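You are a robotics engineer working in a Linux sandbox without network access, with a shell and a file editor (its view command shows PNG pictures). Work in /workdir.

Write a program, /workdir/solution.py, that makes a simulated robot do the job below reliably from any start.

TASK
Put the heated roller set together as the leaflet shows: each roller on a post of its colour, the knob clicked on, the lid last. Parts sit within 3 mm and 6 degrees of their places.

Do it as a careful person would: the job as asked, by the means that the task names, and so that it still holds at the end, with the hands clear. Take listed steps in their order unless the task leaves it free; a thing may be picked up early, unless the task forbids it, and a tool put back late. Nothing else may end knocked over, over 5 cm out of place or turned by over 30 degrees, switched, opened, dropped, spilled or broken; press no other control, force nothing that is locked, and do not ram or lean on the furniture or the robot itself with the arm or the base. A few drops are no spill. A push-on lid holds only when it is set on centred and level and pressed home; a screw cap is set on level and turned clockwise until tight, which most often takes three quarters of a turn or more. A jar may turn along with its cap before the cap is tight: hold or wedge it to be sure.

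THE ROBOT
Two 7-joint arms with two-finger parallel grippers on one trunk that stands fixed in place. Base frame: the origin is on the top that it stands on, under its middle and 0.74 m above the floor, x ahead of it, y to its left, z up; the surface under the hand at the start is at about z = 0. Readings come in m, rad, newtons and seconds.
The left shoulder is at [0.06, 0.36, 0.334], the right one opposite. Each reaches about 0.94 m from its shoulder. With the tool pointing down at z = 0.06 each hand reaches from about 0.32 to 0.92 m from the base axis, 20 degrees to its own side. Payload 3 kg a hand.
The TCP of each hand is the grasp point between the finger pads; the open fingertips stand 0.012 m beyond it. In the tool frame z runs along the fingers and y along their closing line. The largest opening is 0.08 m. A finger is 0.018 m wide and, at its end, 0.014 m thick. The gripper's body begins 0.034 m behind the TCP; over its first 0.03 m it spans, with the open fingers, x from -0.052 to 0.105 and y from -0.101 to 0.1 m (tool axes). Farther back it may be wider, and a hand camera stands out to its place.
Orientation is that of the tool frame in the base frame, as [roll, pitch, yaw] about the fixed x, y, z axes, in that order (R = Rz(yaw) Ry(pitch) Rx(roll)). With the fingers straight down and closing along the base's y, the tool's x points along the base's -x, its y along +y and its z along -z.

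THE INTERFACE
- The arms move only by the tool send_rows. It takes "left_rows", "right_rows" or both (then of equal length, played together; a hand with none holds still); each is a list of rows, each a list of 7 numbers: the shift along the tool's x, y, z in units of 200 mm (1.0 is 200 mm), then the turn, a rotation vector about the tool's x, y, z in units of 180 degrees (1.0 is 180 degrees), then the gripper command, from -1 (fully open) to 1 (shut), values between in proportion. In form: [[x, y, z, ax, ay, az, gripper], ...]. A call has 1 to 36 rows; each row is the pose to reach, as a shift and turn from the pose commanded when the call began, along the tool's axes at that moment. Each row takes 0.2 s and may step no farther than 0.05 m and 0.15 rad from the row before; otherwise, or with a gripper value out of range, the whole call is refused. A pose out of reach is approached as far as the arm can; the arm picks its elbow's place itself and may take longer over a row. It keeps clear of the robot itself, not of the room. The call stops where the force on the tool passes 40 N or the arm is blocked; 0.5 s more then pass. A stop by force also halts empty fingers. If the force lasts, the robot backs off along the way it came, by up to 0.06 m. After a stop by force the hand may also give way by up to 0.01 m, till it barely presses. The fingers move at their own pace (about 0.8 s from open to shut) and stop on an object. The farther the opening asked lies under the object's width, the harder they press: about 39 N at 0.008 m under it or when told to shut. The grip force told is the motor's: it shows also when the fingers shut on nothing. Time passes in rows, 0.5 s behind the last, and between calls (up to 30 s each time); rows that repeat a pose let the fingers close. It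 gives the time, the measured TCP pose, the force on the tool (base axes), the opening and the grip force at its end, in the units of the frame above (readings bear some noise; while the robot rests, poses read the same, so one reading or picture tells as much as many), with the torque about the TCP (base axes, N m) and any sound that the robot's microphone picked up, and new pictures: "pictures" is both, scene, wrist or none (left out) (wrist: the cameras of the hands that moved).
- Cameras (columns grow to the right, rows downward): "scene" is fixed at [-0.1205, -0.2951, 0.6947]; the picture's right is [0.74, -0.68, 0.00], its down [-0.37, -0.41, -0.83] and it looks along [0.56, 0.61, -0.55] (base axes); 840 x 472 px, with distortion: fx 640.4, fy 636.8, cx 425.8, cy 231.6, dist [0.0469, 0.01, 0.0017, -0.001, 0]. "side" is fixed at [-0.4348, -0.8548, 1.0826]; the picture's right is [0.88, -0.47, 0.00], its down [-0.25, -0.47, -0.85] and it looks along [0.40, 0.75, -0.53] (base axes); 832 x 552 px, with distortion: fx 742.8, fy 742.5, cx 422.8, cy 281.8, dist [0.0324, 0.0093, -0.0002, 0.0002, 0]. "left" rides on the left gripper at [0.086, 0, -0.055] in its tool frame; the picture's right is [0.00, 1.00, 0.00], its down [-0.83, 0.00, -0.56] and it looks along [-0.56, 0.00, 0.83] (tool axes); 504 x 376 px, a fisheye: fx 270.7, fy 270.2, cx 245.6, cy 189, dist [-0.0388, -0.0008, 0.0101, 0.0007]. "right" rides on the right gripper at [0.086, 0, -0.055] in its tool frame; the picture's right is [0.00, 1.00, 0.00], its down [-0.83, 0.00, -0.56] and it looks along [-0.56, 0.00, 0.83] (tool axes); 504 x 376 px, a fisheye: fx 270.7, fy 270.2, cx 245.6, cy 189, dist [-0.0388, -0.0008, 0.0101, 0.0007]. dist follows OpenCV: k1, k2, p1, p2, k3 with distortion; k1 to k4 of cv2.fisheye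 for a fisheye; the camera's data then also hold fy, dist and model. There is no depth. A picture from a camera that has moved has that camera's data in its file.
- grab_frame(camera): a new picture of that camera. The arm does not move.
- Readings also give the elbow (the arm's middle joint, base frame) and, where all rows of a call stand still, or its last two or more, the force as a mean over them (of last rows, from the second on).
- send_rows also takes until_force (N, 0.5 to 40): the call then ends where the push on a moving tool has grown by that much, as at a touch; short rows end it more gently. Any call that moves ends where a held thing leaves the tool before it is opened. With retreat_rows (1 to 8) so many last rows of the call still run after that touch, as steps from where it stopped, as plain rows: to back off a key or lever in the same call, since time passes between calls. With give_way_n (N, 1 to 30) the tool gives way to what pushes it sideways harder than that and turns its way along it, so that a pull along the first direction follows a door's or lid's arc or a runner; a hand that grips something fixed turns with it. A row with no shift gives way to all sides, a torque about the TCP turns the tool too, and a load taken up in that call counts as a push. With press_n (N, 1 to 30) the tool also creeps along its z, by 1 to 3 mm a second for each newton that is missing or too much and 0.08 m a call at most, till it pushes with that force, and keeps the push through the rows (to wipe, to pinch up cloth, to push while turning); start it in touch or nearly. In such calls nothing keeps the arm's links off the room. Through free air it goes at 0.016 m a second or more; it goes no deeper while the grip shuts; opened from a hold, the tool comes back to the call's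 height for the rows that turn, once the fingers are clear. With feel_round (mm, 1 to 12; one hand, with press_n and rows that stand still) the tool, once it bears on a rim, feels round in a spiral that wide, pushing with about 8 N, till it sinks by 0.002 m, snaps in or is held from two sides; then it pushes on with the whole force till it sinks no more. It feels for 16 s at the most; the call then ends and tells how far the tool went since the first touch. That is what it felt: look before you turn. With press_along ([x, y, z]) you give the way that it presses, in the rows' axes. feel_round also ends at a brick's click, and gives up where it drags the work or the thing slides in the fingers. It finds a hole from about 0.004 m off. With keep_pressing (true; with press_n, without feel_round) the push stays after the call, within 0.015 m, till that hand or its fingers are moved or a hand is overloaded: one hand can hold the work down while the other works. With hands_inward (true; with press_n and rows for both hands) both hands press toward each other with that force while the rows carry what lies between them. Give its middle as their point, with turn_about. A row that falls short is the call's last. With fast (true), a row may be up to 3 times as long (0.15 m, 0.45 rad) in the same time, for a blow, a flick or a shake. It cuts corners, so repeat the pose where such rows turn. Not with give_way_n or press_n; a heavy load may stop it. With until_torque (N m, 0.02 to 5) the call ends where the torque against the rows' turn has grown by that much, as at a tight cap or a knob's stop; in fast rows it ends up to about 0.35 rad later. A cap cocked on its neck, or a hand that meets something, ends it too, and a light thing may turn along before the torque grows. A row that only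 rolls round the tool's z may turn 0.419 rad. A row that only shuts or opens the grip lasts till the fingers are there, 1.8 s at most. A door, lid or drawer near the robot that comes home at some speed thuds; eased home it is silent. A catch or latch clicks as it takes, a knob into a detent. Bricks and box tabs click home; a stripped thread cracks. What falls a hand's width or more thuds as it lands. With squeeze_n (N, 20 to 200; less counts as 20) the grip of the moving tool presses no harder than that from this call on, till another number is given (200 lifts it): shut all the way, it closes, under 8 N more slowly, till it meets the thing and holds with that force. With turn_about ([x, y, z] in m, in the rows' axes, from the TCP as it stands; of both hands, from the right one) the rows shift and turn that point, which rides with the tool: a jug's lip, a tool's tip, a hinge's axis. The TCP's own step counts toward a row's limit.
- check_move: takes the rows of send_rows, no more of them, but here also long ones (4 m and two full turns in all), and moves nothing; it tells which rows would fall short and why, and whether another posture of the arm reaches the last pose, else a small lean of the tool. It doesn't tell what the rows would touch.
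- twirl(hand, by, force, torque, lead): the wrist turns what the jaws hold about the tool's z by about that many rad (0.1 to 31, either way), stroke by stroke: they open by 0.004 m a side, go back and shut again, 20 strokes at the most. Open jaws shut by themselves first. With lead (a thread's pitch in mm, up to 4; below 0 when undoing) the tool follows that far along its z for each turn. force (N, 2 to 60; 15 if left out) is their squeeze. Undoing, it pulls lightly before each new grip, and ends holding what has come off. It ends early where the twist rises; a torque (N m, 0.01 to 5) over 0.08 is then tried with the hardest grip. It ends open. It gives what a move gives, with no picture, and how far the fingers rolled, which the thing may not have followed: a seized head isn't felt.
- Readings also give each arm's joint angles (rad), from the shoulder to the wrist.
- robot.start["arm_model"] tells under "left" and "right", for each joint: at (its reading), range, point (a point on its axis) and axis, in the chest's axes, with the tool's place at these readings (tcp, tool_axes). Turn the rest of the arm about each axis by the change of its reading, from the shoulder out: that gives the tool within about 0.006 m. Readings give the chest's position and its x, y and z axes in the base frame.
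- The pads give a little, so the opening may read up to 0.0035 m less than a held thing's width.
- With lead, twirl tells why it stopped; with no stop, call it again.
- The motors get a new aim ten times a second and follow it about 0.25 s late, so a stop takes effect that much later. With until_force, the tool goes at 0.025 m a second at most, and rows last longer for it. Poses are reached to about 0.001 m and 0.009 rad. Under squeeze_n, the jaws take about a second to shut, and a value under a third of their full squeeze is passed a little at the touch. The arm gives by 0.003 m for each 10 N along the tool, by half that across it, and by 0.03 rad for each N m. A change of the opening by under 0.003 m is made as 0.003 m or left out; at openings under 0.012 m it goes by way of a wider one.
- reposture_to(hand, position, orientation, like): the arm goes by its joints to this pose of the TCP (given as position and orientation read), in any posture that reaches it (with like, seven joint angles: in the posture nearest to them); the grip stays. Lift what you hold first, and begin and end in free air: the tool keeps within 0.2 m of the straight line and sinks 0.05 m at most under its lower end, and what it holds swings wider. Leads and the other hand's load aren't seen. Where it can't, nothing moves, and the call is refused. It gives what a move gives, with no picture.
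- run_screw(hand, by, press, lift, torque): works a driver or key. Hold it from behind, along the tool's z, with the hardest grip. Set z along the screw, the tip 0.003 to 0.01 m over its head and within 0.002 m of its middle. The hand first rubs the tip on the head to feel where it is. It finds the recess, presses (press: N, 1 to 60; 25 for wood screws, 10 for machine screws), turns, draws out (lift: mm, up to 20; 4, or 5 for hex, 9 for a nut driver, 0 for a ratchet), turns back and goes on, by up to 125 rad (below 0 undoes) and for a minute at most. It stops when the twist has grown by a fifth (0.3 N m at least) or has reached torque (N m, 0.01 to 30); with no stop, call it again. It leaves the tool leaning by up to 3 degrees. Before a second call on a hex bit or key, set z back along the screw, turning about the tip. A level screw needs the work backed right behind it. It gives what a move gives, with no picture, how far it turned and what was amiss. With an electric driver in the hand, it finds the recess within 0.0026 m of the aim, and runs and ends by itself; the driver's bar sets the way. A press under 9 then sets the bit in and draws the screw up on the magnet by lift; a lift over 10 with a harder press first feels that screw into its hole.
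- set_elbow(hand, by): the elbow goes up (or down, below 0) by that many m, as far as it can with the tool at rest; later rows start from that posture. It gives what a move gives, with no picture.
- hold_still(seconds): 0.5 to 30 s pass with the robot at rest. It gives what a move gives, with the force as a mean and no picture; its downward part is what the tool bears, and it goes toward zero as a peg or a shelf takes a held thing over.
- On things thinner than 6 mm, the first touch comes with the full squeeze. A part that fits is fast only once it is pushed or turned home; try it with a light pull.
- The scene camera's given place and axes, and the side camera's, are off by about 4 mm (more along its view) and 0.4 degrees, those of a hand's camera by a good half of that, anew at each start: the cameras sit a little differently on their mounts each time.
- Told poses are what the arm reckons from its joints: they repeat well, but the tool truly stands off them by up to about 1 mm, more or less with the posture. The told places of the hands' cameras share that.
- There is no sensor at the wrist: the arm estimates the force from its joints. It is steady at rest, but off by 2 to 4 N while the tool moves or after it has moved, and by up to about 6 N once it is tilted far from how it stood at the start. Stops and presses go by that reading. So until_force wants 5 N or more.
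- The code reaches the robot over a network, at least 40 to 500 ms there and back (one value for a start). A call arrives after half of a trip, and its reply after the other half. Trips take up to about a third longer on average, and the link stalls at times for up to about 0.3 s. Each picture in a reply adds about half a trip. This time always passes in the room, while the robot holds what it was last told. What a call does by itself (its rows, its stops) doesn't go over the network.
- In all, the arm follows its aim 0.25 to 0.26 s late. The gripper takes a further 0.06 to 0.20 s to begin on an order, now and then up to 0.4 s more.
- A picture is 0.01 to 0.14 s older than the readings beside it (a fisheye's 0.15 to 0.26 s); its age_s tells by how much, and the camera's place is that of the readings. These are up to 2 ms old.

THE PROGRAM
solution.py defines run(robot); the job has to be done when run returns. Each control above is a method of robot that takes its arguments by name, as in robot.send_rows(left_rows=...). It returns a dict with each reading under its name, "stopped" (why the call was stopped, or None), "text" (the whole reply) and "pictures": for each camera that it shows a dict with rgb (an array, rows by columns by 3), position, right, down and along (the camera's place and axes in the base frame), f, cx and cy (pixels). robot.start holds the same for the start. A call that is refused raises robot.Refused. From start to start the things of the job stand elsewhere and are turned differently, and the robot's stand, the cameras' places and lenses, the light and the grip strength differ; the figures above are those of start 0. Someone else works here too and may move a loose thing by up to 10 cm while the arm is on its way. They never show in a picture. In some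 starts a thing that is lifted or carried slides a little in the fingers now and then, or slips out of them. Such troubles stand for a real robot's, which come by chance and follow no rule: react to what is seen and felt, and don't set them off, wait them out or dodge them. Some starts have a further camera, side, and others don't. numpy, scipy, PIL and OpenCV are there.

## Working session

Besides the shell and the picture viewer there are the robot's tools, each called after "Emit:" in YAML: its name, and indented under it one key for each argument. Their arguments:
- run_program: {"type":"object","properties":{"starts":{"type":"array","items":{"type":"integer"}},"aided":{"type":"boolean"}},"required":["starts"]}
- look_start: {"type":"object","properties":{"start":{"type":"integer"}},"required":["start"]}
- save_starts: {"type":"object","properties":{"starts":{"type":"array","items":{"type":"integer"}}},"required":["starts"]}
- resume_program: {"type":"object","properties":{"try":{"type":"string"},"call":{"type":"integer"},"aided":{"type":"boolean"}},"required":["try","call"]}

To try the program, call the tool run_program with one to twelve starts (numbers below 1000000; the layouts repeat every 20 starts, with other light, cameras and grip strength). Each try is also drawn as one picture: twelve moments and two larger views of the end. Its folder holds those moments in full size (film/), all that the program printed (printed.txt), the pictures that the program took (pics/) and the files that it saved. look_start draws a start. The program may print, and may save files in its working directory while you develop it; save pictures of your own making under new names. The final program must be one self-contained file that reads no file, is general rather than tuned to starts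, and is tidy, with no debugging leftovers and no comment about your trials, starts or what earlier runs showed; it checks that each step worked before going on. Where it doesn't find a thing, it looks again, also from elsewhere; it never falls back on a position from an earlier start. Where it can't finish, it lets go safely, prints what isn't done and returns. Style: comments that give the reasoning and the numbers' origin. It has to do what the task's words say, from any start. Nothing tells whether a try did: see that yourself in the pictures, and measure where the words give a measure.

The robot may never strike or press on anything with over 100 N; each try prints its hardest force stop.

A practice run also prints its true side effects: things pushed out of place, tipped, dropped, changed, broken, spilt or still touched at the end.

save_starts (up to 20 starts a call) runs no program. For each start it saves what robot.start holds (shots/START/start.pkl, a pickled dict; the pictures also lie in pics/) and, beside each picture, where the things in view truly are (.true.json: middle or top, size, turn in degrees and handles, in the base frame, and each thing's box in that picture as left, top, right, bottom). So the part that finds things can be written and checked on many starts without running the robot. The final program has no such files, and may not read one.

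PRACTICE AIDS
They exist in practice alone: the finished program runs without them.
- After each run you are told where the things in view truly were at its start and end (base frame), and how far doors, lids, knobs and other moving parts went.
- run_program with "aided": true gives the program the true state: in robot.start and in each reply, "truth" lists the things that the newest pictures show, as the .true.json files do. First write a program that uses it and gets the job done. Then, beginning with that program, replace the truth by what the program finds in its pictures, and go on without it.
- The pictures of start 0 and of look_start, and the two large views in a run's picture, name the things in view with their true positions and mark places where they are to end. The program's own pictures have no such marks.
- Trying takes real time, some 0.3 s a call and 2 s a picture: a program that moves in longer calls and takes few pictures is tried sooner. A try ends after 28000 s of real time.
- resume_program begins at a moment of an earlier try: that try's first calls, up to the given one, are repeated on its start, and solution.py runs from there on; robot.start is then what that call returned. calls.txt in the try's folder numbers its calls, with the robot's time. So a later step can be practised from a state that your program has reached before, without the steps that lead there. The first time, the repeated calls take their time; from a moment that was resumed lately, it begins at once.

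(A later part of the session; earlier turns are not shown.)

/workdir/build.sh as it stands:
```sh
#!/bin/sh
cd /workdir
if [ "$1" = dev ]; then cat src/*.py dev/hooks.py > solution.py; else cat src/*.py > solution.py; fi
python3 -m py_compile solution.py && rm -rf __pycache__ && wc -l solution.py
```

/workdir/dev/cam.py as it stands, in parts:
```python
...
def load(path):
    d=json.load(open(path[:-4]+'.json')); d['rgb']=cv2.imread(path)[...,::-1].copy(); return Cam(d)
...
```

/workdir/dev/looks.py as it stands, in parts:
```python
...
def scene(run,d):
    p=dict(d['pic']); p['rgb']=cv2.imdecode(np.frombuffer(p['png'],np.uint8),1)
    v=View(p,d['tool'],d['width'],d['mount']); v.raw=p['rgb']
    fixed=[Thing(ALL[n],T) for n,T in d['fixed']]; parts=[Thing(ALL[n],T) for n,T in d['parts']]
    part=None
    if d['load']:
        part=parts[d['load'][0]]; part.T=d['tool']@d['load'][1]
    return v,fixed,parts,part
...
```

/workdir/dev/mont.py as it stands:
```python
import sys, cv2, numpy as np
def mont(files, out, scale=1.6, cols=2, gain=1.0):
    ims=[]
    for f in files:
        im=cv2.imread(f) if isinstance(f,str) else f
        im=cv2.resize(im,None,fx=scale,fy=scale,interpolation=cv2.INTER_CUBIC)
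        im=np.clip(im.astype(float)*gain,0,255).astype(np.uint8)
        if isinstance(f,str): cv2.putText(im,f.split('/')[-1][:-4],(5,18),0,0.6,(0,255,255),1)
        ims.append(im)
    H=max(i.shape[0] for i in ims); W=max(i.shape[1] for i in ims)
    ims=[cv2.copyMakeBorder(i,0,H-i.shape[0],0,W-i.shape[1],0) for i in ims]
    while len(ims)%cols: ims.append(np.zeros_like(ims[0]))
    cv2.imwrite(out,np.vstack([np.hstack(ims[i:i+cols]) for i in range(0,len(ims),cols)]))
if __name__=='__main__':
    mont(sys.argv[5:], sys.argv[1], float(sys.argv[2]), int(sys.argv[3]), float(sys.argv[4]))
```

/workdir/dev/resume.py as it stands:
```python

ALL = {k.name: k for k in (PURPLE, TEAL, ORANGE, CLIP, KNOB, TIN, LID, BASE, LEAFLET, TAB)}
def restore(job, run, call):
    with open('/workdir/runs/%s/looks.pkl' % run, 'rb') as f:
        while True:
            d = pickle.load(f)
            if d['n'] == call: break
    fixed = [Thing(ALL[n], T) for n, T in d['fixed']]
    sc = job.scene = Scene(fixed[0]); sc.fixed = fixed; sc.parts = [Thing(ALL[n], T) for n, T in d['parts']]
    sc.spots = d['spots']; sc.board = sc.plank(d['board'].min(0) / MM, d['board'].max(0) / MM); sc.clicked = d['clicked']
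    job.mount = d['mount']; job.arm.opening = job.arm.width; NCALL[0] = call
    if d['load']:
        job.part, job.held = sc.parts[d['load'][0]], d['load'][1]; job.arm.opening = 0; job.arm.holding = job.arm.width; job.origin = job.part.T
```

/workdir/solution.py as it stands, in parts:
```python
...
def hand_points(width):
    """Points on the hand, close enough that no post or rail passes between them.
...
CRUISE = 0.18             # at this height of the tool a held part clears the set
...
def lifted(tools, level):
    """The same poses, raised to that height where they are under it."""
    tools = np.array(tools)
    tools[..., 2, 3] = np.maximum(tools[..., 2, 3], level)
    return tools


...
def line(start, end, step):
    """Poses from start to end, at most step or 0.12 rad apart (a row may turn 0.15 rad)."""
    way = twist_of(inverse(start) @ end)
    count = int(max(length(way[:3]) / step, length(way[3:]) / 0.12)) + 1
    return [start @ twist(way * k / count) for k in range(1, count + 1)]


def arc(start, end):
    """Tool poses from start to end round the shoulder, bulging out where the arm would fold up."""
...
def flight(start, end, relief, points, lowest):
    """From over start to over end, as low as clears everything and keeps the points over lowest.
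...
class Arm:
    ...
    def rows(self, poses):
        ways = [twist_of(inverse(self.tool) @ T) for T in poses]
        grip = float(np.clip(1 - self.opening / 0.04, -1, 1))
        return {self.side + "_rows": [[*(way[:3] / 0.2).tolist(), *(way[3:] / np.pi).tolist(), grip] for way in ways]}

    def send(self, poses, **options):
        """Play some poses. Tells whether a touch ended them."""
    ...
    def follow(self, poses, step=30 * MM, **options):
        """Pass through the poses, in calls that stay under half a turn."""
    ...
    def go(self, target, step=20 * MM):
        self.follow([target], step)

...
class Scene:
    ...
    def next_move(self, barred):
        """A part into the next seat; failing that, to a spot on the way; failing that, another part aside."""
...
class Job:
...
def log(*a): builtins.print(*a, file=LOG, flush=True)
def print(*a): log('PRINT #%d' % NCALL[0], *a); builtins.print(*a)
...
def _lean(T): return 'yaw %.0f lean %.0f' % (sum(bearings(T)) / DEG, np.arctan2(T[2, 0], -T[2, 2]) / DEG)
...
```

```bash
cd /workdir; awk '/^MOVE.* tin /{f=1} f' runs/022_start36/log.txt | cut -c1-200 | grep -v 'seated$' | head -260
```

```text
MOVE #385 tin [220. 680.  26.] yaw 2 lean -10 -> [448.  78.  13.] yaw -60 lean -10 STAGE cost 14.1 w52 tcp [-1.  0. 25.] 3.4s
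  #387 t747 n1 [328.1 575.2 127.8] err [-0.1 -0.2 -0.6] w0.0 F [0.  1.5 1.1]   
  #388 t750 n10 [219.6 680.3 128.3] err [ 0.2  0.1 -0.1] w0.0 F [0.6 0.2 0.6]   
  #389 t751 n2 [219.8 680.7 103.9] err [0.4 0.5 0.5] w61.9 F [0.4 1.3 1.5]   
  #390 t752 n1 [219.8 680.6 104. ] err [ 0.  -0.1  0.1] w61.9 F [0.3 1.4 1.4] {'pictures': 'wrist'}  
    fit tin 1.05 101 at [220.6 680.3  12.6] by [ 0.5  0.1  0.   0.  -0.  -2.6]
  #391 t752 n1 [220.3 680.  103.7] err [ 0.4 -0.3 -0.3] w61.9 F [0.4 1.3 0.5]   
  #392 t756 n14 [219.5 679.9  37.3] err [-0.4 -0.4 -0.2] w61.9 F [0.4 1.1 1.4] {'until_force': 8}  
  #393 t757 n1 [219.5 679.9  37.4] err [0.  0.  0.1] w51.3 F [0.3 1.  1.7]   
  #394 t759 n6 [219.5 680.  154.2] err [ 0.   0.1 -0.1] w51.3 F [-0.8  0.4  0. ]   
  #395 t765 n24 [494.7 229.  154.5] err [-0.6 -0.8  0.2] w51.3 F [-0.1  1.7  2.5]   
  #396 t767 n7 [447.5  78.7 155.1] err [-0.3 -0.1  0.8] w51.3 F [-0.1  1.7  1.7]   
  #397 t769 n7 [447.9  78.8  34.8] err [ 0.1  0.  -0. ] w51.3 F [-0.4  1.2  1.2]   
  #398 t771 n14 [448.   79.   25.2] err [ 0.2  0.2 18.4] w51.3 F [-0.2  0.5  1.3] {'until_force': 6} STOP 
  #399 t772 n1 [448.   79.   25.2] err [0. 0. 0.] w57.5 F [-0.2  0.5  1. ]   
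  #400 t774 n5 [447.8  78.8  65.2] err [-0.2 -0.2 -0. ] w57.5 F [0.9 1.3 1.4]   
  #401 t775 n1 [447.8  78.7  65.5] err [ 0.  -0.1  0.3] w57.5 F [0.9 1.5 1.6] {'pictures': 'wrist'}  
    fit tin 1.01 114 at [448.7  77.8   0. ] by [ 0.4 -0.1  0.   0.  -0.  -0.1]
MOVE #401 tin [448.  78.  13.] yaw -60 lean 10 -> [328. 425.  66.] yaw -0 lean 10 final cost 5.6 w52 tcp [ 1.  0. 29.] 1.1s
  #403 t777 n4 [448.   79.2 128.4] err [ 0.2  0.5 -0. ] w57.5 F [0.8 0.9 1.2]   
  #404 t779 n4 [448.9  76.9 128.2] err [-0.1  0.2 -0.2] w57.5 F [0.2 1.2 1.1]   
  #405 t780 n2 [448.9  76.1 103.3] err [-0.1 -0.6 -0.1] w62.2 F [1.1 0.6 1.2]   
  #406 t780 n1 [449.3  76.3 103.4] err [0.4 0.2 0.1] w62.2 F [1.4 0.6 1.1] {'pictures': 'wrist'}  
    fit tin 1.05 86 at [448.8  78.1   0.1] by [ 0.4  0.3  0.1  0.   0.  -0.2]
  #407 t781 n1 [449.3  76.3 103.4] err [-0.1 -0.6  0. ] w62.2 F [0.9 0.2 1.3]   
  #408 t785 n15 [449.6  76.9  28.3] err [ 0.2 -0.  -0.6] w62.2 F [0.5 0.6 0.8] {'until_force': 8}  
  #409 t786 n1 [449.6  76.9  28.4] err [0.  0.  0.1] w51.0 F [0.  0.9 2.1]   
  #410 t788 n6 [449.3  78.2 142.9] err [-0.3  1.3  0.1] w51.0 F [0.5 0.3 0.6]   
STOPPED #411 stopped in row 13 (left hand): the held thing left the tool; the commanded pose is now the measured one [0.3972, 0.3516, 0.1424] 0.0085 : thud
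stopped in row 13 (left hand): the held thing left th
PRINT #411 Setback: the part slipped out of the fingers
  #412 t792 n1 [397.2 351.7 142.4] err [0.  0.1 0. ] w0.0 F [0.2 1.5 0.9]   
  #413 t793 n2 [396.7 352.  179.7] err [-0.5  0.3 -0.3] w0.0 F [0.8 0.7 0.9]   
  #414 t794 n1 [396.8 352.  179.6] err [ 0.1  0.  -0.1] w49.6 F [0.6 0.7 0.9]   
  #415 t798 n14 [328.1 135.1 260.6] err [-0.   0.1  0.6] w49.6 F [0.8 2.1 0.6]   
  #416 t798 n1 [328.5 135.4 259.6] err [ 0.4  0.4 -0.4] w49.6 F [0.5 1.7 1. ]   
  #417 t799 n1 [328.7 135.  260.2] err [ 0.2 -0.4  0.6] w49.6 F [0.6 1.8 1.3] {'pictures': 'wrist'}  
  #418 t802 n12 [404.2 300.  260. ] err [-0.5  0.8  0. ] w49.6 F [0.8 1.1 2.3]   
  #419 t803 n1 [404.6 299.1 259.7] err [-0.1 -0.1 -0.3] w49.6 F [0.9 1.4 0.4]   
  #420 t804 n1 [404.5 299.1 259.8] err [-0.1  0.   0.1] w49.6 F [0.9 1.3 0.7] {'pictures': 'wrist'}  
  #421 t807 n12 [388.3 480.2 259.5] err [-0.6  0.5 -0.5] w49.6 F [0.8 1.  1.5]   
  #422 t808 n1 [389.2 478.9 259.4] err [ 0.3 -0.8 -0.6] w49.6 F [1.4 1.9 1.2]   
  #423 t808 n1 [389.3 479.  260.3] err [0.1 0.1 0.9] w49.6 F [1.9 2.1 1.4] {'pictures': 'wrist'}  
  #424 t812 n12 [285.6 628.2 260.1] err [0.6 0.1 0.1] w49.6 F [-0.1  0.9  2. ]   
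  #425 t812 n1 [284.9 628.6 260.1] err [-0.1  0.5  0.1] w49.6 F [-0.7  0.5  1.9]   
  #426 t813 n1 [284.9 628.6 260.1] err [0. 0. 0.] w49.6 F [-0.7  0.6  1.9] {'pictures': 'wrist'}  
PARTS True 2.4s 4
    part lid [385.7 727.2  58.9] tilt 0 yaw 0 1.03 57 loose
    part tin [473.9 297.2  26.3] tilt 90 yaw 138 0.94 161 loose
MOVE #426 tin [474. 297.  26.] yaw -24 lean 10 -> [398. 237.  25.] yaw 60 lean 10 STAGE cost 37.1 w52 tcp [-8.  0. 20.] 8.6s
  #428 t830 n22 [469.  299.7 144.1] err [ 1.  -0.2 -0. ] w49.6 F [-0.6  0.6  1.8]   
  #429 t831 n3 [468.1 300.  103.5] err [0.1 0.1 0.1] w61.5 F [-0.6  1.6  0.7]   
  #430 t832 n1 [468.  299.9 103.7] err [-0.1 -0.1  0.2] w61.5 F [-0.6  1.6  0.6] {'pictures': 'wrist'}  
    fit tin 1.03 91 at [485.8 292.6  26.2] by [-0.   0.8 -0.1 -0.  -0.   0. ]
  #431 t833 n1 [467.6 300.9 103.7] err [-0.3  0.2  0. ] w61.5 F [0.1 1.5 0.6]   
  #432 t836 n14 [467.9 301.   33.7] err [-0.   0.3 -0.4] w61.5 F [-0.4  0.7  1.1] {'until_force': 8}  
  #433 t837 n1 [468.  300.9  34. ] err [ 0.1 -0.1  0.3] w51.3 F [0.  2.1 2. ]   
  #434 t839 n3 [467.6 301.   88.5] err [-0.4  0.1  0.1] w51.3 F [0.3 1.3 0.3]   
STOPPED #435 stopped in row 18 (left hand): the held thing left the tool; the commanded pose is now the measured one [0.3949, 0.2313, 0.0885] 0.036 
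PRINT #435 Setback: the part slipped out of the fingers
  #436 t844 n1 [394.9 231.3  88.5] err [0. 0. 0.] w0.0 F [0.7 0.8 2. ]   
  #437 t845 n5 [394.7 231.3 180. ] err [-0.2  0.   0. ] w0.0 F [0.1 1.4 1. ]   
  #438 t846 n1 [394.9 231.3 179.8] err [ 0.2  0.  -0.2] w50.3 F [0.1 1.4 1.1]   
  #439 t850 n16 [328.3 135.3 260.4] err [0.2 0.3 0.4] w50.3 F [ 0.5  1.5 -1. ]   
  #440 t851 n1 [327.6 134.5 260.1] err [-0.5 -0.5  0.1] w50.3 F [ 1.2  1.5 -0.9]   
  #441 t852 n1 [327.6 134.5 260.2] err [0.  0.  0.1] w50.3 F [ 1.2  1.5 -1. ] {'pictures': 'wrist'}  
  #442 t855 n12 [405.8 299.4 259.4] err [ 1.1  0.2 -0.6] w50.3 F [ 1.4  1.4 -0.3]   
  #443 t856 n1 [404.6 299.2 259.5] err [-0.1 -0.  -0.5] w50.3 F [ 1.2  1.3 -0.1]   
  #444 t856 n1 [404.9 299.3 259.3] err [ 0.3  0.1 -0.2] w50.3 F [ 1.1  1.2 -0.2] {'pictures': 'wrist'}  
  #445 t860 n12 [388.8 479.8 260.8] err [-0.1  0.1  0.8] w50.3 F [-0.2  1.8  1.3]   
  #446 t860 n1 [388.6 479.8 259.5] err [-0.3  0.1 -0.5] w50.3 F [-0.2  2.   0.8]   
  #447 t861 n1 [388.6 479.8 259.6] err [0.  0.  0.1] w50.3 F [-0.2  2.1  0.8] {'pictures': 'wrist'}  
  #448 t864 n12 [284.9 627.4 259.9] err [-0.1 -0.7 -0.1] w50.3 F [-0.2  0.9  1.6]   
  #449 t865 n1 [284.8 628.8 259.7] err [-0.2  0.7 -0.3] w50.3 F [0.6 1.1 2. ]   
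  #450 t866 n1 [284.9 628.8 259.7] err [0.1 0.  0. ] w50.3 F [0.5 1.1 2. ] {'pictures': 'wrist'}  
  #451 t867 n4 [312.  720.6 240.6] err [-0.4  0.2  0.6] w50.3 F [0.4 1.6 0.8]   
  #452 t868 n1 [312.4 719.8 239.7] err [ 0.  -0.6 -0.3] w50.3 F [-0.3  1.2  1.4]   
  #453 t869 n1 [312.6 719.9 240.1] err [0.2 0.1 0.4] w50.3 F [-0.3  1.   1.9] {'pictures': 'wrist'}  
  #454 t872 n14 [473.5 510.1 241.1] err [ 0.  -0.4  1.1] w50.3 F [0.4 0.4 1. ]   
  #455 t873 n1 [473.4 510.4 239.8] err [-0.1 -0.1 -0.2] w50.3 F [0.3 0.  0.9]   
  #456 t874 n1 [473.4 510.4 239.9] err [0.  0.  0.1] w50.3 F [0.3 0.1 0.9] {'pictures': 'wrist'}  
  #457 t877 n14 [486.3 246.5 239.1] err [ 1.3  0.4 -0.9] w50.3 F [0.8 1.  1. ]   
  #458 t878 n1 [484.8 246.7 240.5] err [-0.2  0.6  0.5] w50.3 F [ 1.2 -0.3 -0.7]   
  #459 t879 n1 [484.8 246.8 240.4] err [ 0.   0.1 -0.1] w50.3 F [ 1.3 -0.3 -0.7] {'pictures': 'wrist'}  
  #460 t882 n14 [342.6  22.4 240.1] err [-0.2 -0.5  0.1] w50.3 F [0.1 1.5 0.6]   
  #461 t883 n1 [342.9  22.8 240. ] err [ 0.1 -0.1  0. ] w50.3 F [-0.1  1.2  1. ]   
  #462 t884 n1 [342.9  22.8 240. ] err [0. 0. 0.] w50.3 F [-0.1  1.3  1. ] {'pictures': 'wrist'}  
PARTS True 4.4s 8
    part lid [385.4 727.   58.9] tilt 0 yaw 0 1.02 172 loose
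    part tin [390.9 222.8  26.2] tilt 90 yaw 73 0.86 287 loose
MOVE #462 tin [391. 223.  26.] yaw 55 lean -35 -> [405.  27.  13.] yaw -60 lean 55 STAGE cost 22.7 w52 tcp [ 7.  0. 26.] 3.5s
  #464 t898 n24 [384.1 212.4 138.2] err [ 0.4 -0.2 -0.3] w50.3 F [-0.7  1.1  0.3]   
  #465 t899 n2 [383.9 212.7 114. ] err [0.2 0.1 0.5] w62.2 F [0.4 0.6 0.8]   
  #466 t900 n1 [383.5 213.1 113.7] err [-0.4  0.4 -0.3] w62.2 F [0.4 0.8 0.2] {'pictures': 'wrist'}  
    fit tin 1.03 107 at [398.7 232.7  26.1] by [ 0.1 -0.7 -0.   0.   0.  -0.2]
  #467 t901 n1 [383.8 211.7 113.7] err [-0.  -0.2  0. ] w62.2 F [-0.1  0.7 -0.2]   
  #468 t905 n17 [384.2 211.9  32.6] err [ 0.4  0.  -0.1] w62.2 F [-0.7  1.3  0.5] {'until_force': 8}  
  #469 t906 n1 [384.1 211.8  32.6] err [-0.1 -0.1  0. ] w0.0 F [-0.7  1.3  0.5]   
  #470 t908 n1 [384.1 211.8  32.5] err [ 0.   0.  -0.1] w57.1 F [-0.7  1.3  0.5]   
PRINT #470 Setback: the fingers didn't close on the tin
  #471 t910 n8 [383.6 211.8 180.2] err [-0.5  0.   0.2] w57.1 F [-1.1 -0.3 -0.1]   
  #472 t911 n1 [384.  212.2 180. ] err [ 0.4  0.4 -0.2] w50.3 F [-0.8  0.4  0.8]   
  #473 t916 n24 [328.9 135.  260.2] err [ 0.8 -0.   0.2] w50.3 F [0.5 1.2 0.5]   
  #474 t917 n1 [327.5 135.3 260.2] err [-0.6  0.3  0.2] w50.3 F [ 0.4  1.4 -0.3]   
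  #475 t918 n1 [327.6 135.2 260.3] err [ 0.1 -0.1  0.1] w50.3 F [ 0.4  1.3 -0.2] {'pictures': 'wrist'}  
  #476 t921 n12 [404.9 299.1 259.9] err [ 0.2 -0.1 -0.1] w50.3 F [-0.4  1.9  1.1]   
  #477 t922 n1 [404.9 298.8 259.9] err [ 0.2 -0.4 -0.1] w50.3 F [-0.4  1.9  1.2]   
  #478 t922 n1 [404.8 298.9 259.9] err [-0.1  0.1  0. ] w50.3 F [-0.4  1.9  1.1] {'pictures': 'wrist'}  
  #479 t926 n12 [389.1 479.8 260.7] err [0.2 0.1 0.7] w50.3 F [0.7 1.6 1.5]   
  #480 t926 n1 [389.2 479.5 260.7] err [ 0.3 -0.2  0.7] w50.3 F [0.8 1.6 1.5]   
  #481 t927 n1 [389.2 479.5 260.7] err [0. 0. 0.] w50.3 F [0.8 1.6 1.5] {'pictures': 'wrist'}  
  #482 t930 n12 [285.5 628.7 260.2] err [0.5 0.6 0.2] w50.3 F [0.4 2.  1.4]   
  #483 t931 n1 [284.4 627.9 259.8] err [-0.6 -0.2 -0.2] w50.3 F [0.6 1.7 1.8]   
  #484 t932 n1 [284.4 627.9 259.8] err [0. 0. 0.] w50.3 F [0.6 1.7 1.8] {'pictures': 'wrist'}  
  #485 t933 n4 [311.9 721.7 240.8] err [-0.5  1.3  0.8] w50.3 F [0.  0.4 0.9]   
  #486 t934 n1 [312.5 719.7 239.1] err [ 0.1 -0.7 -0.9] w50.3 F [-0.3  1.1  1.4]   
  #487 t935 n1 [312.5 719.8 239.3] err [0.  0.1 0.2] w50.3 F [-0.4  1.1  1.3] {'pictures': 'wrist'}  
  #488 t938 n14 [474.3 510.  240.1] err [ 0.8 -0.5  0.1] w50.3 F [0.2 1.3 1. ]   
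  #489 t939 n1 [473.4 511.5 240.2] err [-0.1  1.   0.2] w50.3 F [-0.2  0.8  2.5]   
  #490 t940 n1 [473.4 511.3 240.3] err [ 0.  -0.2  0.1] w50.3 F [-0.2  0.8  2.4] {'pictures': 'wrist'}  
  #491 t944 n14 [484.4 245.6 239.2] err [-0.6 -0.5 -0.8] w50.3 F [0.  0.9 1.4]   
  #492 t944 n1 [485.4 246.6 240.4] err [0.4 0.5 0.4] w50.3 F [-0.1  0.7  1.5]   
  #493 t945 n1 [485.4 246.6 240.3] err [ 0.   0.  -0.1] w50.3 F [0.  0.7 1.5] {'pictures': 'wrist'}  
  #494 t948 n14 [343.1  22.3 241.3] err [ 0.3 -0.6  1.3] w50.3 F [1.6 0.6 1.6]   
  #495 t949 n1 [343.6  23.1 240.1] err [0.8 0.2 0.1] w50.3 F [1.7 0.7 1.6]   
  #496 t950 n1 [343.6  23.1 240.3] err [0.  0.  0.2] w50.3 F [1.6 0.7 1.5] {'pictures': 'wrist'}  
  #497 t956 n24 [433.2 321.  223.4] err [-0.8  0.2 -0.7] w50.3 F [0.2 1.4 1.3]   
  #498 t957 n6 [418.7 391.9 219.9] err [ 0.1  0.5 -0.1] w50.3 F [-0.6 -0.4  1.4]   
  #499 t958 n1 [418.6 390.7 219.7] err [-0.  -0.7 -0.3] w50.3 F [0.9 0.2 1.4]   
  #500 t959 n1 [418.6 390.7 219.7] err [0. 0. 0.] w50.3 F [ 0.8 -0.1  1.4] {'pictures': 'wrist'}  
  #501 t962 n14 [354.8 153.2 219.9] err [-0.1 -0.3 -0.1] w50.3 F [1.2 0.8 2.4]   
  #502 t963 n1 [355.2 153.7 221.1] err [0.3 0.2 1.1] w50.3 F [0.3 0.7 1.9]   
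  #503 t964 n1 [355.2 153.7 221.1] err [0. 0. 0.] w50.3 F [0.4 0.7 1.9] {'pictures': 'wrist'}  
  #504 t970 n24 [354.7 153.9 219.5] err [-0.3  0.3 -0.9] w50.3 F [0.8 1.6 0.4]   
  #505 t972 n12 [355.2 152.9 220.5] err [ 0.3 -0.6  0.5] w50.3 F [-1.3 -0.2  1.9]   
  #506 t973 n1 [354.4 154.2 219.3] err [-0.5  0.7 -0.7] w50.3 F [-1.4  0.1  1.8]   
  #507 t974 n1 [354.5 154.2 219.4] err [0.1 0.  0.1] w50.3 F [-1.5  0.2  1.9] {'pictures': 'wrist'}  
  #508 t978 n14 [419.  359.7 220.3] err [-1.  -0.3  0.3] w50.3 F [-0.1  1.3  0.8]   
  #509 t978 n1 [420.6 359.6 220.3] err [ 0.6 -0.4  0.3] w50.3 F [1.3 1.4 2.5]   
  #510 t979 n1 [420.5 359.6 220.2] err [-0.1  0.  -0.1] w50.3 F [1.3 1.4 2.5] {'pictures': 'wrist'}  
  #511 t982 n14 [335.4 592.2 220.1] err [-0.4  0.8  0.1] w50.3 F [0.1 1.5 2.4]   
  #512 t983 n1 [336.3 591.1 219.9] err [ 0.5 -0.3 -0.1] w50.3 F [0.8 1.  2.2]   
  #513 t984 n1 [336.4 591.2 219.9] err [0.1 0.1 0. ] w50.3 F [0.8 1.  2.1] {'pictures': 'wrist'}  
PARTS True 5.8s 13
    part lid [385.8 727.2  58.8] tilt 0 yaw 0 1.08 240 loose
    part tin [446.8 289.4  26.2] tilt 90 yaw -82 0.88 469 loose
MOVE #513 tin [447. 289.  26.] yaw 47 lean -15 -> [378. 191.  25.] yaw -90 lean -15 STAGE cost 33.6 w52 tcp [-8.  0. 19.] 8.8s
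  #515 t1006 n24 [451.5 294.3 142.9] err [0.8 0.7 0.4] w50.3 F [-0.1  0.3  1.4]   
  #516 t1007 n2 [451.  293.5 103.9] err [ 0.3 -0.1 -0. ] w62.2 F [0.2 1.5 1.1]   
  #517 t1007 n1 [450.9 293.7 103.9] err [-0.1  0.2  0. ] w62.2 F [0.2 1.6 1. ] {'pictures': 'wrist'}  
    fit tin 1.04 107 at [437.9 280.1  26.1] by [ 0.   0.4 -0.1  0.   0.  -0.2]
  #518 t1008 n1 [450.9 293.7 103.9] err [ 0.1 -0.3  0. ] w62.2 F [0.1 2.  1.3]   
  #519 t1012 n15 [451.1 294.3  33.9] err [0.3 0.3 0. ] w62.2 F [-1.3  0.7  1.1] {'until_force': 8}  
  #520 t1013 n1 [450.9 294.2  33.9] err [-0.2 -0.1  0. ] w51.7 F [-2.4  0.8  2.3]   
  #521 t1014 n2 [450.7 294.3  58.6] err [-0.2  0.1  0.2] w51.7 F [-0.6 -0.6  0.6]   
  #522 t1020 n22 [377.3 184.7  58.2] err [-0.6 -0.2 -0.2] w51.7 F [0.5 1.3 1. ]   
  #523 t1020 n1 [377.8 184.6  42.8] err [-0.1 -0.3 -0. ] w51.7 F [-0.1  0.1  0.4]   
  #524 t1022 n15 [378.  185.3  34.1] err [ 0.1  0.4 19.3] w51.7 F [1.  1.2 2.1] {'until_force': 6} STOP 
  #525 t1023 n1 [378. 185.  34.] err [ 0.  -0.3 -0.1] w57.5 F [-0.2  1.8  1.6]   
  #526 t1025 n5 [377.9 185.   74. ] err [-0.1  0.   0. ] w57.5 F [0.3 0.9 0.8]   
  #527 t1026 n1 [377.8 185.1  74.1] err [-0.1  0.1  0.1] w57.5 F [0.3 0.9 0.8] {'pictures': 'wrist'}  
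    fit tin 0.96 123 at [377.9 202.9  25.2] by [-0.  -1.2  0.2 -0.  -0.  -0.4]
MOVE #527 tin [378. 191.  25.] yaw -90 lean 60 -> [356. -18.  13.] yaw -90 lean -30 STAGE cost 23.1 w52 tcp [-9.  0. 21.] 3.0s
  #528 t1030 n3 [377.3 185.3 129.1] err [-0.5  0.2  0.1] w57.5 F [-1.2  1.2  1.2]   
PRINT #529 Setback: the arm fell short
PRINT #530 Setback: the arm fell short
PRINT #531 Setback: the arm fell short
  #532 t1034 n1 [381.4 197.5 170.5] err [-1.  -0.6 -9.5] w57.5 F [-0.4  0.3  0.7]   
  #533 t1034 n1 [380.6 198.3 170.8] err [-0.8  0.8  0.3] w49.6 F [-0.9  0.   0.9]   
PRINT #534 Setback: the arm fell short
  #535 t1036 n1 [379.8 196.9 173.1] err [-0.7  0.1 -6.9] w49.6 F [-1.8  0.7  1.1]   
  #536 t1037 n1 [379.9 196.9 173.2] err [0.1 0.  0.1] w49.6 F [-1.8  0.7  1.1]   
PRINT #537 The hand stays where it is: the arm fell short
PRINT #537 Not done: tin, lid
END calls 537 cpu 153 real 1298
```

```bash
cd /workdir; sed -n '526,540p' runs/022_start36/calls.txt | cut -c1-600; cat runs/022_start36/printed.txt; cat dev/kin.py; cat dev/off.py
```

```text
526 1024.7 s send_rows
527 1025.5 s send_rows
528 1029.8 s send_rows
529 1031.2 s send_rows
530 1032.0 s send_rows
531 1032.8 s send_rows
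532 1033.5 s send_rows
533 1034.5 s send_rows
534 1035.4 s send_rows
535 1036.1 s send_rows
536 1036.9 s send_rows
537 1037.7 s send_rows
Setback: the part slipped out of the fingers
Setback: the part slipped out of the fingers
Setback: the part slipped out of the fingers
Setback: the fingers didn't close on the tin
Setback: the arm fell short
Setback: the arm fell short
Setback: the arm fell short
Setback: the arm fell short
The hand stays where it is: the arm fell short
Not done: tin, lid
import numpy as np, pickle
from scipy.spatial.transform import Rotation as Rot
def rod(a,t):
    K=np.array([[0,-a[2],a[1]],[a[2],0,-a[0]],[-a[1],a[0],0]]); return np.eye(3)+np.sin(t)*K+(1-np.cos(t))*K@K
class Kin:
    def __init__(s,start,hand):
        m=start['arm_model'][hand]; c=np.array(start['chest position']); A=np.array(start['chest axes']).T
        s.q0=np.array(m['at']); s.lo,s.hi=np.array(m['range']).T
        s.pts=np.array(m['point'])@A.T+c; s.ax=np.array(m['axis'])@A.T; s.ax/=np.linalg.norm(s.ax,axis=1)[:,None]
        s.tcp=A@np.array(m['tcp'])+c; s.R0=Rot.from_matrix(A@np.array(m['tool_axes']).T).as_matrix()
    def fk(s,q):
        R=np.eye(3); t=np.zeros(3); P=[];X=[]
        for i in range(7):
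            P.append(R@s.pts[i]+t); X.append(R@s.ax[i])
            Ri=rod(s.ax[i],q[i]-s.q0[i]); t=t+R@(s.pts[i]-Ri@s.pts[i]); R=R@Ri
        return R@s.tcp+t,R@s.R0,np.array(P),np.array(X)
    def ik(s,p,R,q,margin=0.03,it=80):
        q=np.array(q,float); lo,hi=s.lo+margin,s.hi-margin
        for _ in range(it):
            pc,Rc,P,X=s.fk(q)
            e=np.r_[p-pc,0.3*Rot.from_matrix(R@Rc.T).as_rotvec()]
            if np.linalg.norm(e)<2e-4: return q
            J=np.vstack([np.cross(X,pc-P).T,0.3*X.T]); free=np.ones(7,bool)
            for _ in range(3):
                Jf=J*free; dq=Jf.T@np.linalg.solve(Jf@Jf.T+1e-4*np.eye(6),e)
                bad=((q>=hi)&(dq>0))|((q<=lo)&(dq<0))
                if not bad.any(): break
                free&=~bad
            dq*=min(1,0.3/max(np.abs(dq).max(),1e-9)); q=np.clip(q+dq,lo,hi)
        return None
# offline harness: loads the sources into this namespace
import json, glob, os, time, sys
SRC=''.join(open(f).read() for f in sorted(glob.glob('/workdir/src/*.py')))
exec(compile(SRC,'solution.py','exec'))
np.set_printoptions(precision=2,suppress=True,linewidth=160)
CAMT=pose([.086,0,-.055],Rotation.from_matrix(np.array([[0,1,0],[-.8274,0,-.5617],[-.5617,0,.8274]]).T).as_matrix())
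KINDS=dict(purple=PURPLE,teal=TEAL,orange=ORANGE,clip=CLIP,knob=KNOB,tin=TIN,lid=LID)
def loadview(run,n,width=.08,mount=None):
    f='/workdir/runs/%s/pics/%03d_left.png'%(run,n)
    d=json.load(open(f[:-4]+'.json')); d['rgb']=cv2.imread(f)[...,::-1].copy()
    told=pose(d['position'],Rotation.from_matrix(np.array([d[n] for n in ('right','down','along')]).T).as_matrix())
    v=View(d,told@inverse(CAMT),width,CAMT if mount is None else mount); v.raw=d['rgb']
    return v
def picnums(run): return [int(os.path.basename(f)[:3]) for f in sorted(glob.glob('/workdir/runs/%s/pics/*_left.png'%run))]
def overlay(v,things,others=(),s=3,gain=1.4,crop=None,reach=3,size=None):
    raw=getattr(v,'raw',v.rgb)
    im=np.clip(cv2.resize(raw[...,::-1].astype(np.float32),None,fx=s,fy=s,interpolation=cv2.INTER_CUBIC)*gain,0,255).astype(np.uint8)
    for t in things:
        P,G,o=v.edges(t,[x for x in list(things)+list(others) if x is not t],reach)
        for u,e in zip((v.project(P)+.5)*s-.5,o):
            cv2.circle(im,(int(round(u[0])),int(round(u[1]))),1,(0,255,0) if abs(e)<1.3 else (0,0,255) if np.isnan(e) else (0,255,255),-1)
    if crop is not None:
        u=((v.project(np.array(crop))+.5)*s).astype(int); h=size or 60*s
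        im=cv2.copyMakeBorder(im,h,h,h,h,0); u=np.clip(u,0,[im.shape[1]-2*h,im.shape[0]-2*h]); im=im[u[1]:u[1]+2*h,u[0]:u[0]+2*h]
    return im
sys.path.insert(0,'/workdir/dev')
from mont import mont
def Tz(x,y,z,yaw=0): return pose((x,y,z),turn(z=yaw*DEG))
def truth_layout():
    L=[]
    for c,ps in dict(purple=[(.441,.32),(.441,.182),(.297,.251),(.225,.182)],teal=[(.369,.251),(.441,.251),(.297,.182),(.225,.32)],orange=[(.369,.32),(.369,.182),(.297,.32),(.225,.251)]).items():
        L+=[Thing(KINDS[c],Tz(*p,.012)) for p in ps]
    L+=[Thing(KINDS['clip'],Tz(.24,y,.012,90)) for y in (.41,.47,.53,.59)]
    L+=[Thing(KINDS['knob'],Tz(.22,.765,.012)),Thing(KINDS['tin'],Tz(.22,.68,.012)),Thing(KINDS['lid'],Tz(.385,.727,.012))]
    return L
def calib(run):
    V=[loadview(run,n) for n in picnums(run)[1:9]]
    b=Thing(BASE,Tz(.4,.495,.052)); L=truth_layout()
    r=fit(b,V,L,b.T,[.01,.01,.002,.002,.002,.05],(7,5,4,3,2,2),mount=[.003]*3+[.005]*3)
    return V,b,L,inverse(V[0].tool)@V[0].T,r
```

View /workdir/runs/022_start36/film.png

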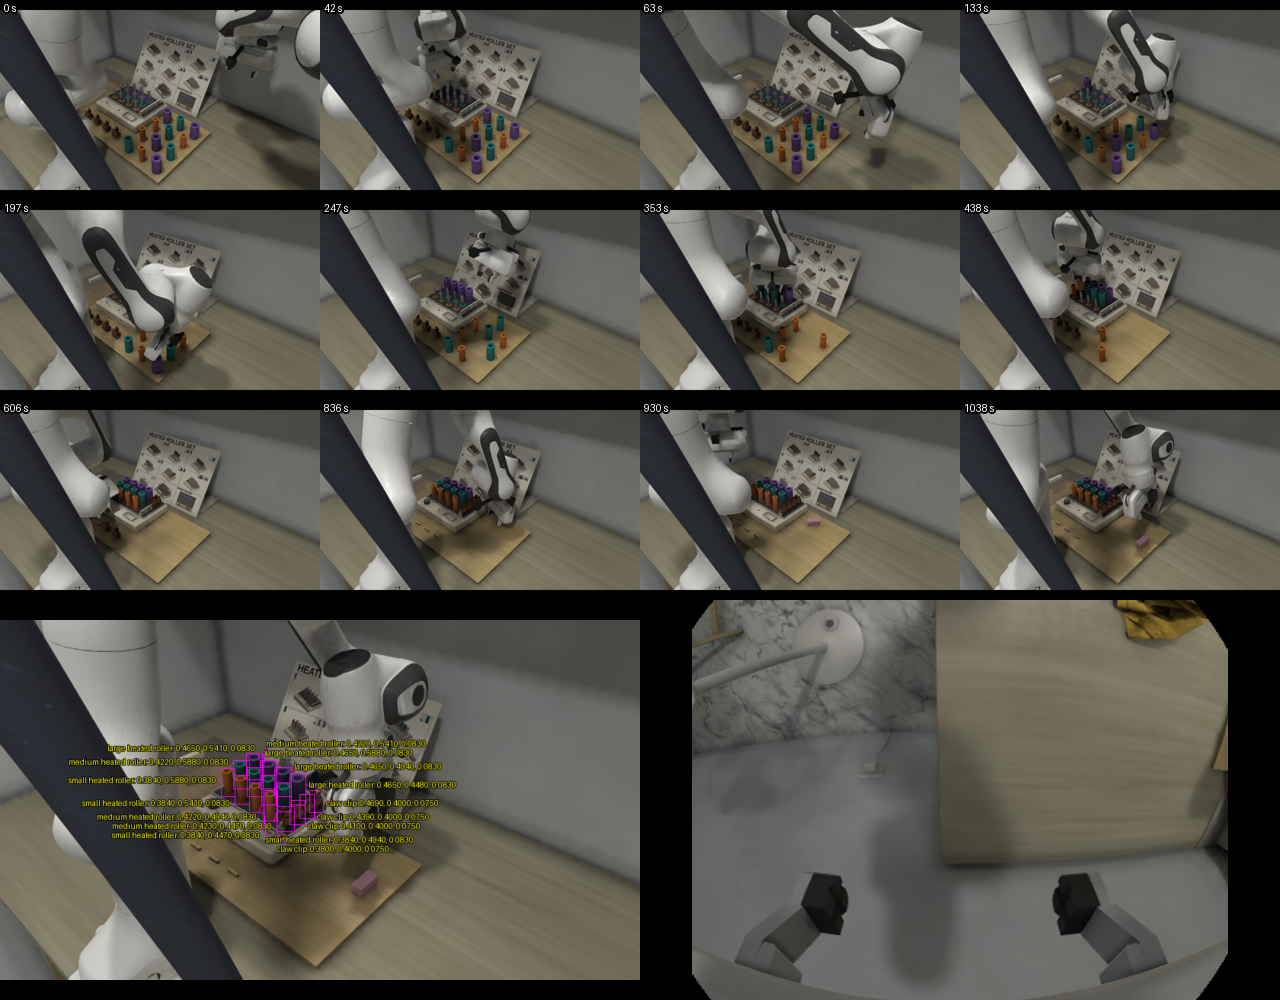

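```bash
cd /workdir; cat > tmp/p36.py <<'EOF'

def _work(job):
    restore(job, '022_start36', 527)
    arm, r = job.arm, job.robot
    J = lambda: np.round(arm.reply['left_joint angles'], 2).tolist()
    log('start', J(), arm.reply['left_elbow'])
    move = job.scene.next_move([])
    pick, put = move.ends
    there, on = (arc(*lifted(ends, CRUISE)) + [ends[1]] for ends in ((arm.tool, pick), (pick, put)))
    log('A', r.check_move(**arm.rows(there + on))['text'])
    relief = job.scene.relief(None)
    poses = flight(arm.tool, pick, relief, hand_points(arm.width), 0.115)
    for T in poses: log('  pose', T[:3, 3] * 1000, _lean(T))
    log('B', r.check_move(**arm.rows(poses + [pick]))['text'])
    arm.go(poses[0]); log(J())
    dense = [T for a, b in zip(poses, poses[1:]) for T in line(a, b, 0.03)]
    log('C', len(dense), r.check_move(**arm.rows(dense[:36]))['text'])
    for k in range(0, len(dense), 2):
        try: arm.send(dense[k:k + 2]); log(J(), arm.reply['left_elbow'])
        except Trouble as t:
            log('T', t, arm.reply['text']); break
    up = line(arm.tool, lifted(arm.tool, 0.2), 0.02)
    log('D', r.check_move(**arm.rows(up))['text'])
    log('E', r.check_move(**arm.rows(dense[:k][::-1]))['text'])
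    try:
        arm.follow(dense[:k][::-1] + poses[:1]); log('back', J())
    except Trouble as t: log('T', t, arm.reply['text'])
Job.work = _work
EOF
./build.sh dev; cat dev/resume.py tmp/p36.py >> solution.py; python3 - <<'EOF'
import pickle,glob,numpy as np
s=pickle.load(open(sorted(glob.glob('/workdir/shots/*/start.pkl'))[0],'rb'))
m=s['arm_model']['left']
for k in m: print(k,np.round(m[k],3).tolist())
EOF
awk '/^MOVE.* tin /{f=1} f' runs/022_start39/log.txt | cut -c1-170 | grep -v 'seated$' | grep -v '^  #' | head -120
```

```text
1351 solution.py
at [-1.535, -0.367, -0.015, 2.506, -0.007, 1.002, -1.545]
range [[-2.862, 2.862], [-1.728, 1.728], [-2.862, 2.862], [0.105, 3.037], [-2.862, 2.862], [-0.576, 3.124], [-3.648, 2.077]]
point [[0.06, 0.36, 0.0], [0.06, 0.36, 0.0], [0.056, 0.247, 0.295], [0.058, 0.324, 0.325], [0.066, 0.692, 0.187], [0.066, 0.692, 0.187], [0.068, 0.78, 0.08]]
axis [[0.0, 0.0, -1.0], [-0.999, 0.036, 0.0], [0.013, 0.358, -0.934], [-1.0, 0.022, -0.005], [-0.021, -0.842, 0.538], [-1.0, 0.025, 0.0], [0.0, -0.0, 1.0]]
MOVE #402 tin [219. 680.  25.] yaw 2 lean -10 -> [448.  78.  13.] yaw -60 lean -10 STAGE cost 14.1 w52 tcp [-1.  0. 25.] 3.3s
    fit tin 1.05 101 at [219.9 680.9  11.7] by [ 0.8  0.5  0.1  0.   0.  -2. ]
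    fit tin 0.94 117 at [448.4  78.2  -0. ] by [ 0.1  0.3 -0.   0.  -0.  -0.5]
MOVE #418 tin [448.  78.  13.] yaw -60 lean 10 -> [329. 425.  65.] yaw 0 lean 10 final cost 5.5 w52 tcp [ 1.  0. 29.] 1.2s
    fit tin 1.05 86 at [448.1  78.    0. ] by [-0.2  0.1  0.   0.  -0.  -1.1]
STOPPED #428 stopped in row 3 (left hand): the held thing left the tool; the commanded pose is now the measured one [0.4558, 0.1422, 0.1423] 0.0 : thud
stopped in row 3 (left hand): the held thing left the
PRINT #428 Setback: the part slipped out of the fingers
PARTS True 2.4s 4
    part lid [384.9 729.   58.1] tilt 0 yaw 4 0.99 55 loose
    part tin [481.1  57.5  13.1] tilt 90 yaw -39 1.00 97 loose
MOVE #443 tin [481.  57.  13.] yaw -55 lean 55 -> [398. 237.  25.] yaw 60 lean -35 STAGE cost 24.5 w52 tcp [12. -0. 25.] 3.3s
    fit tin 0.70 75 at [473.1  67.5  13.1] by [-0.3 -0.6 -0.  -0.  -0.   1.4]
    fit tin 0.51 124 at [397.3 235.9  12.1] by [-1.  -1.  -0.2 -0.  -0.   0.2]
MOVE #459 tin [398. 237.  25.] yaw -120 lean 10 -> [329. 425.  65.] yaw 0 lean 10 final cost 6.2 w52 tcp [ 1.  0. 29.] 1.2s
REPOSTURE [0.213, -0.332, 0.161, 2.578, -0.014, 1.147, -0.244]
    fit tin 0.97 92 at [398.4 237.   12.2] by [ 0.1  0.1  0.   0.  -0.   0.3]
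    fit tin 0.99 110 at [328.9 425.1  69.6] by [ 0.1  0.1  0.2 -0.  -0.2  0.2]
    fit base 0.99 17 at [400.4 495.9  52.1] by [ 0.  0. -0. -0.  0. -0.]
    fit tin 1.02 111 at [329.  425.3  70.7] by [ 0.   0.  -0.5  0.1 -0.1  0.2]
    fit base 1.05 16 at [400.5 496.   52.1] by [ 0.   0.1  0.   0.   0.  -0. ]
    fit tin 0.97 111 at [329.1 425.5  70.4] by [ 0.2 -0.  -0.6  0.1  0.4  0. ]
    fit base 0.99 17 at [400.7 496.   52.1] by [ 0.2  0.2  0.   0.   0.  -0. ]
PRINT #554 Setback: the tin doesn't go home
PARTS True 2.3s 8
    part lid [384.9 728.1  58. ] tilt 0 yaw 0 1.09 171 loose
    part tin [397.7 236.4  25.1] tilt 0 yaw -119 0.89 299 loose
MOVE #587 tin [398. 236.  25.] yaw 61 lean -5 -> [329. 425.  65.] yaw -180 lean -5 final cost 16.5 w52 tcp [ 8. -0. 26.] 3.1s
    fit tin 1.04 97 at [397.9 236.2  12. ] by [ 0.2 -0.2 -0.   0.  -0.   0.2]
    fit tin 0.99 84 at [325.9 424.6  67.8] by [-3.   0.5  2.2  0.1  1.2 -0.1]
    fit base 0.70 3 at [400.4 495.8  52.1] by [ 0.  -0.1  0.   0.  -0.  -0. ]
    fit tin 0.96 79 at [328.9 426.   70.6] by [ 0.8 -0.1 -0.6  0.  -0.1 -0.1]
    fit base 0.00 2 at [400.4 495.7  52.1] by [ 0.  -0.2  0.   0.  -0.  -0. ]
    fit tin 0.94 78 at [327.6 424.6  69.2] by [-1.6 -0.1  0.5  0.1  0.9  0. ]
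    fit base 0.00 2 at [400.4 495.8  52.1] by [ 0. -0.  0.  0.  0.  0.]
PRINT #679 Setback: the tin doesn't go home
PARTS True 3.5s 13
    part lid [385.4 727.9  58. ] tilt 0 yaw 1 1.09 239 loose
    part tin [396.8 233.9  23.9] tilt 0 yaw -118 0.94 469 loose
MOVE #730 tin [397. 234.  24.] yaw -118 lean 10 -> [329. 425.  65.] yaw 0 lean 10 final cost 21.2 w52 tcp [ 1.  0. 29.] 3.2s
REPOSTURE [0.209, -0.332, 0.161, 2.578, -0.007, 1.147, -0.25]
    fit tin 0.86 92 at [397.4 234.5  10.8] by [ 0.6  0.5  0.   0.  -0.   0.1]
PRINT #741 Setback: the fingers didn't close on the tin
PARTS True 5.5s 13
    part lid [385.4 728.2  58. ] tilt 0 yaw 1 1.10 238 loose
    part tin [431.8 315.4  25. ] tilt 90 yaw -97 0.90 439 loose
MOVE #784 tin [432. 315.  25.] yaw 62 lean -15 -> [378. 191.  24.] yaw -90 lean -15 STAGE cost 48.6 w52 tcp [-8.  0. 19.] 7.7s
    fit tin 1.03 107 at [425.8 304.   24.8] by [-0.   0.2 -0.1 -0.  -0.   0.1]
    fit tin 0.99 126 at [377.4 204.2  24.1] by [-0.5  0.1  0.1 -0.  -0.  -0.1]
MOVE #798 tin [378. 191.  24.] yaw -90 lean 60 -> [356. -18.  13.] yaw -90 lean -30 STAGE cost 38.0 w52 tcp [-9.  0. 21.] 3.0s
REPOSTURE [0.208, -0.328, 0.168, 2.578, -0.009, 1.145, -0.244]
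    fit tin 1.05 77 at [376.4 204.1  24. ] by [-1.4  0.  -0.   0.  -0.   0. ]
    fit tin 0.99 121 at [355.3 -19.1   0.2] by [-0.2 -0.8  0.2 -0.  -0.   0.1]
MOVE #816 tin [356. -18.  13.] yaw -90 lean 10 -> [329. 425.  65.] yaw 0 lean 10 final cost 20.6 w52 tcp [ 1.  0. 29.] 3.0s
    fit tin 1.05 86 at [354.8 -18.4   0. ] by [-0.7 -0.2  0.   0.  -0.   0. ]
    fit tin 0.97 105 at [329.5 425.   66.5] by [-0.5 -0.1  4.4  0.3 -1.2 -0.1]
    fit base 0.83 19 at [400.4 496.   52.1] by [-0.1  0.1  0.   0.   0.  -0. ]
    fit tin 0.96 69 at [328.7 425.7  52. ] by [ 0.1  0.4 -0.   0.  -0.  -0.5]
PARTS True 1.6s 4
    part lid [385.2 728.1  58. ] tilt 0 yaw 1 0.86 54 loose
MOVE #846 lid [385. 728.  58.] yaw 1 lean 0 -> [424. 496.  98.] yaw 90 lean 0 final cost 0.8 w16 tcp [ 0.  0. 89.] 1.0s
REPOSTURE [0.206, -0.335, 0.173, 2.583, -0.014, 1.136, -0.244]
    fit lid 1.10 108 at [385.4 728.1  11.8] by [ 0.3 -0.1  0.   0.  -0.  -0.9]
    fit lid 1.12 75 at [424.3 496.4 124.4] by [-0.2 -0.1 -0.1 -0.  -0.  -0.1]
    fit base 0.00 0 at [400.4 495.8  52.1] by [ 0. -0.  0.  0.  0.  0.]
    fit lid 1.27 106 at [424.8 496.   52.1] by [ 0.5  0.1 -0.  -0.  -0.  -0.1]
PRINT #867 The set is together.
END calls 867 cpu 179 real 2132Traceback (most recent call last):
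  File "<stdin>", line 4, in <module>
    return _wrapfunc(a, 'round', decimals=decimals, out=out)
    return _wrapit(obj, method, *args, **kwds)
    result = getattr(arr, method)(*args, **kwds)
numpy._core._exceptions._UFuncOutputCastingError: Cannot cast ufunc 'multiply' output from dtype('float64') to dtype('bool') with casting rule 'same_kind'
```

Emit:
resume_program:
  try: "022_start36"
  call: 527

```text
start 36: the program ran to its end; ended at 1035 s after 10 calls; force stops 0; side effects: none; picture: runs/023_start36/film.png
truly, at the start (base frame, m): large heated roller middle [0.225, 0.182, 0.043], turned -90.0 degrees; large heated roller middle [0.297, 0.251, 0.043], turned -90.0 degrees; large heated roller middle [0.441, 0.32, 0.043], turned -90.0 degrees; large heated roller middle [0.441, 0.182, 0.043], turned -90.0 degrees; medium heated roller middle [0.225, 0.32, 0.043], turned -90.0 degrees; medium heated roller middle [0.297, 0.182, 0.043], turned -90.0 degrees; medium heated roller middle [0.369, 0.251, 0.043], turned -90.0 degrees; medium heated roller middle [0.441, 0.251, 0.043], turned -90.0 degrees; small heated roller middle [0.225, 0.251, 0.043], turned -90.0 degrees; small heated roller middle [0.297, 0.32, 0.043], turned -90.0 degrees; small heated roller middle [0.369, 0.32, 0.043], turned -90.0 degrees; small heated roller middle [0.369, 0.182, 0.043], turned -90.0 degrees; claw clip middle [0.24, 0.59, 0.035], turned -90.0 degrees; claw clip middle [0.24, 0.53, 0.035], turned -90.0 degrees; claw clip middle [0.24, 0.47, 0.035], turned -90.0 degrees; claw clip middle [0.24, 0.41, 0.035], turned -90.0 degrees
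truly, at the end (base frame, m): large heated roller middle [0.465, 0.448, 0.083], turned -85.0 degrees; large heated roller middle [0.465, 0.494, 0.083], turned -98.0 degrees; large heated roller middle [0.465, 0.588, 0.083], turned -23.0 degrees; large heated roller middle [0.465, 0.541, 0.083], turned -1.0 degrees; medium heated roller middle [0.423, 0.447, 0.083], turned -85.0 degrees; medium heated roller middle [0.422, 0.494, 0.083], turned -4.0 degrees; medium heated roller middle [0.422, 0.541, 0.083], turned -28.0 degrees; medium heated roller middle [0.422, 0.588, 0.083], turned -40.0 degrees; small heated roller middle [0.384, 0.447, 0.083], turned -54.0 degrees; small heated roller middle [0.384, 0.494, 0.083], turned -70.0 degrees; small heated roller middle [0.384, 0.541, 0.083], turned -60.0 degrees; small heated roller middle [0.384, 0.588, 0.083], turned -21.0 degrees; claw clip middle [0.469, 0.4, 0.075], turned 180.0 degrees; claw clip middle [0.439, 0.4, 0.075], turned -180.0 degrees; claw clip middle [0.41, 0.4, 0.075], turned 180.0 degrees; claw clip middle [0.38, 0.4, 0.075], turned -180.0 degrees
The hand stays where it is: the arm fell short
Not done: tin, lid
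```

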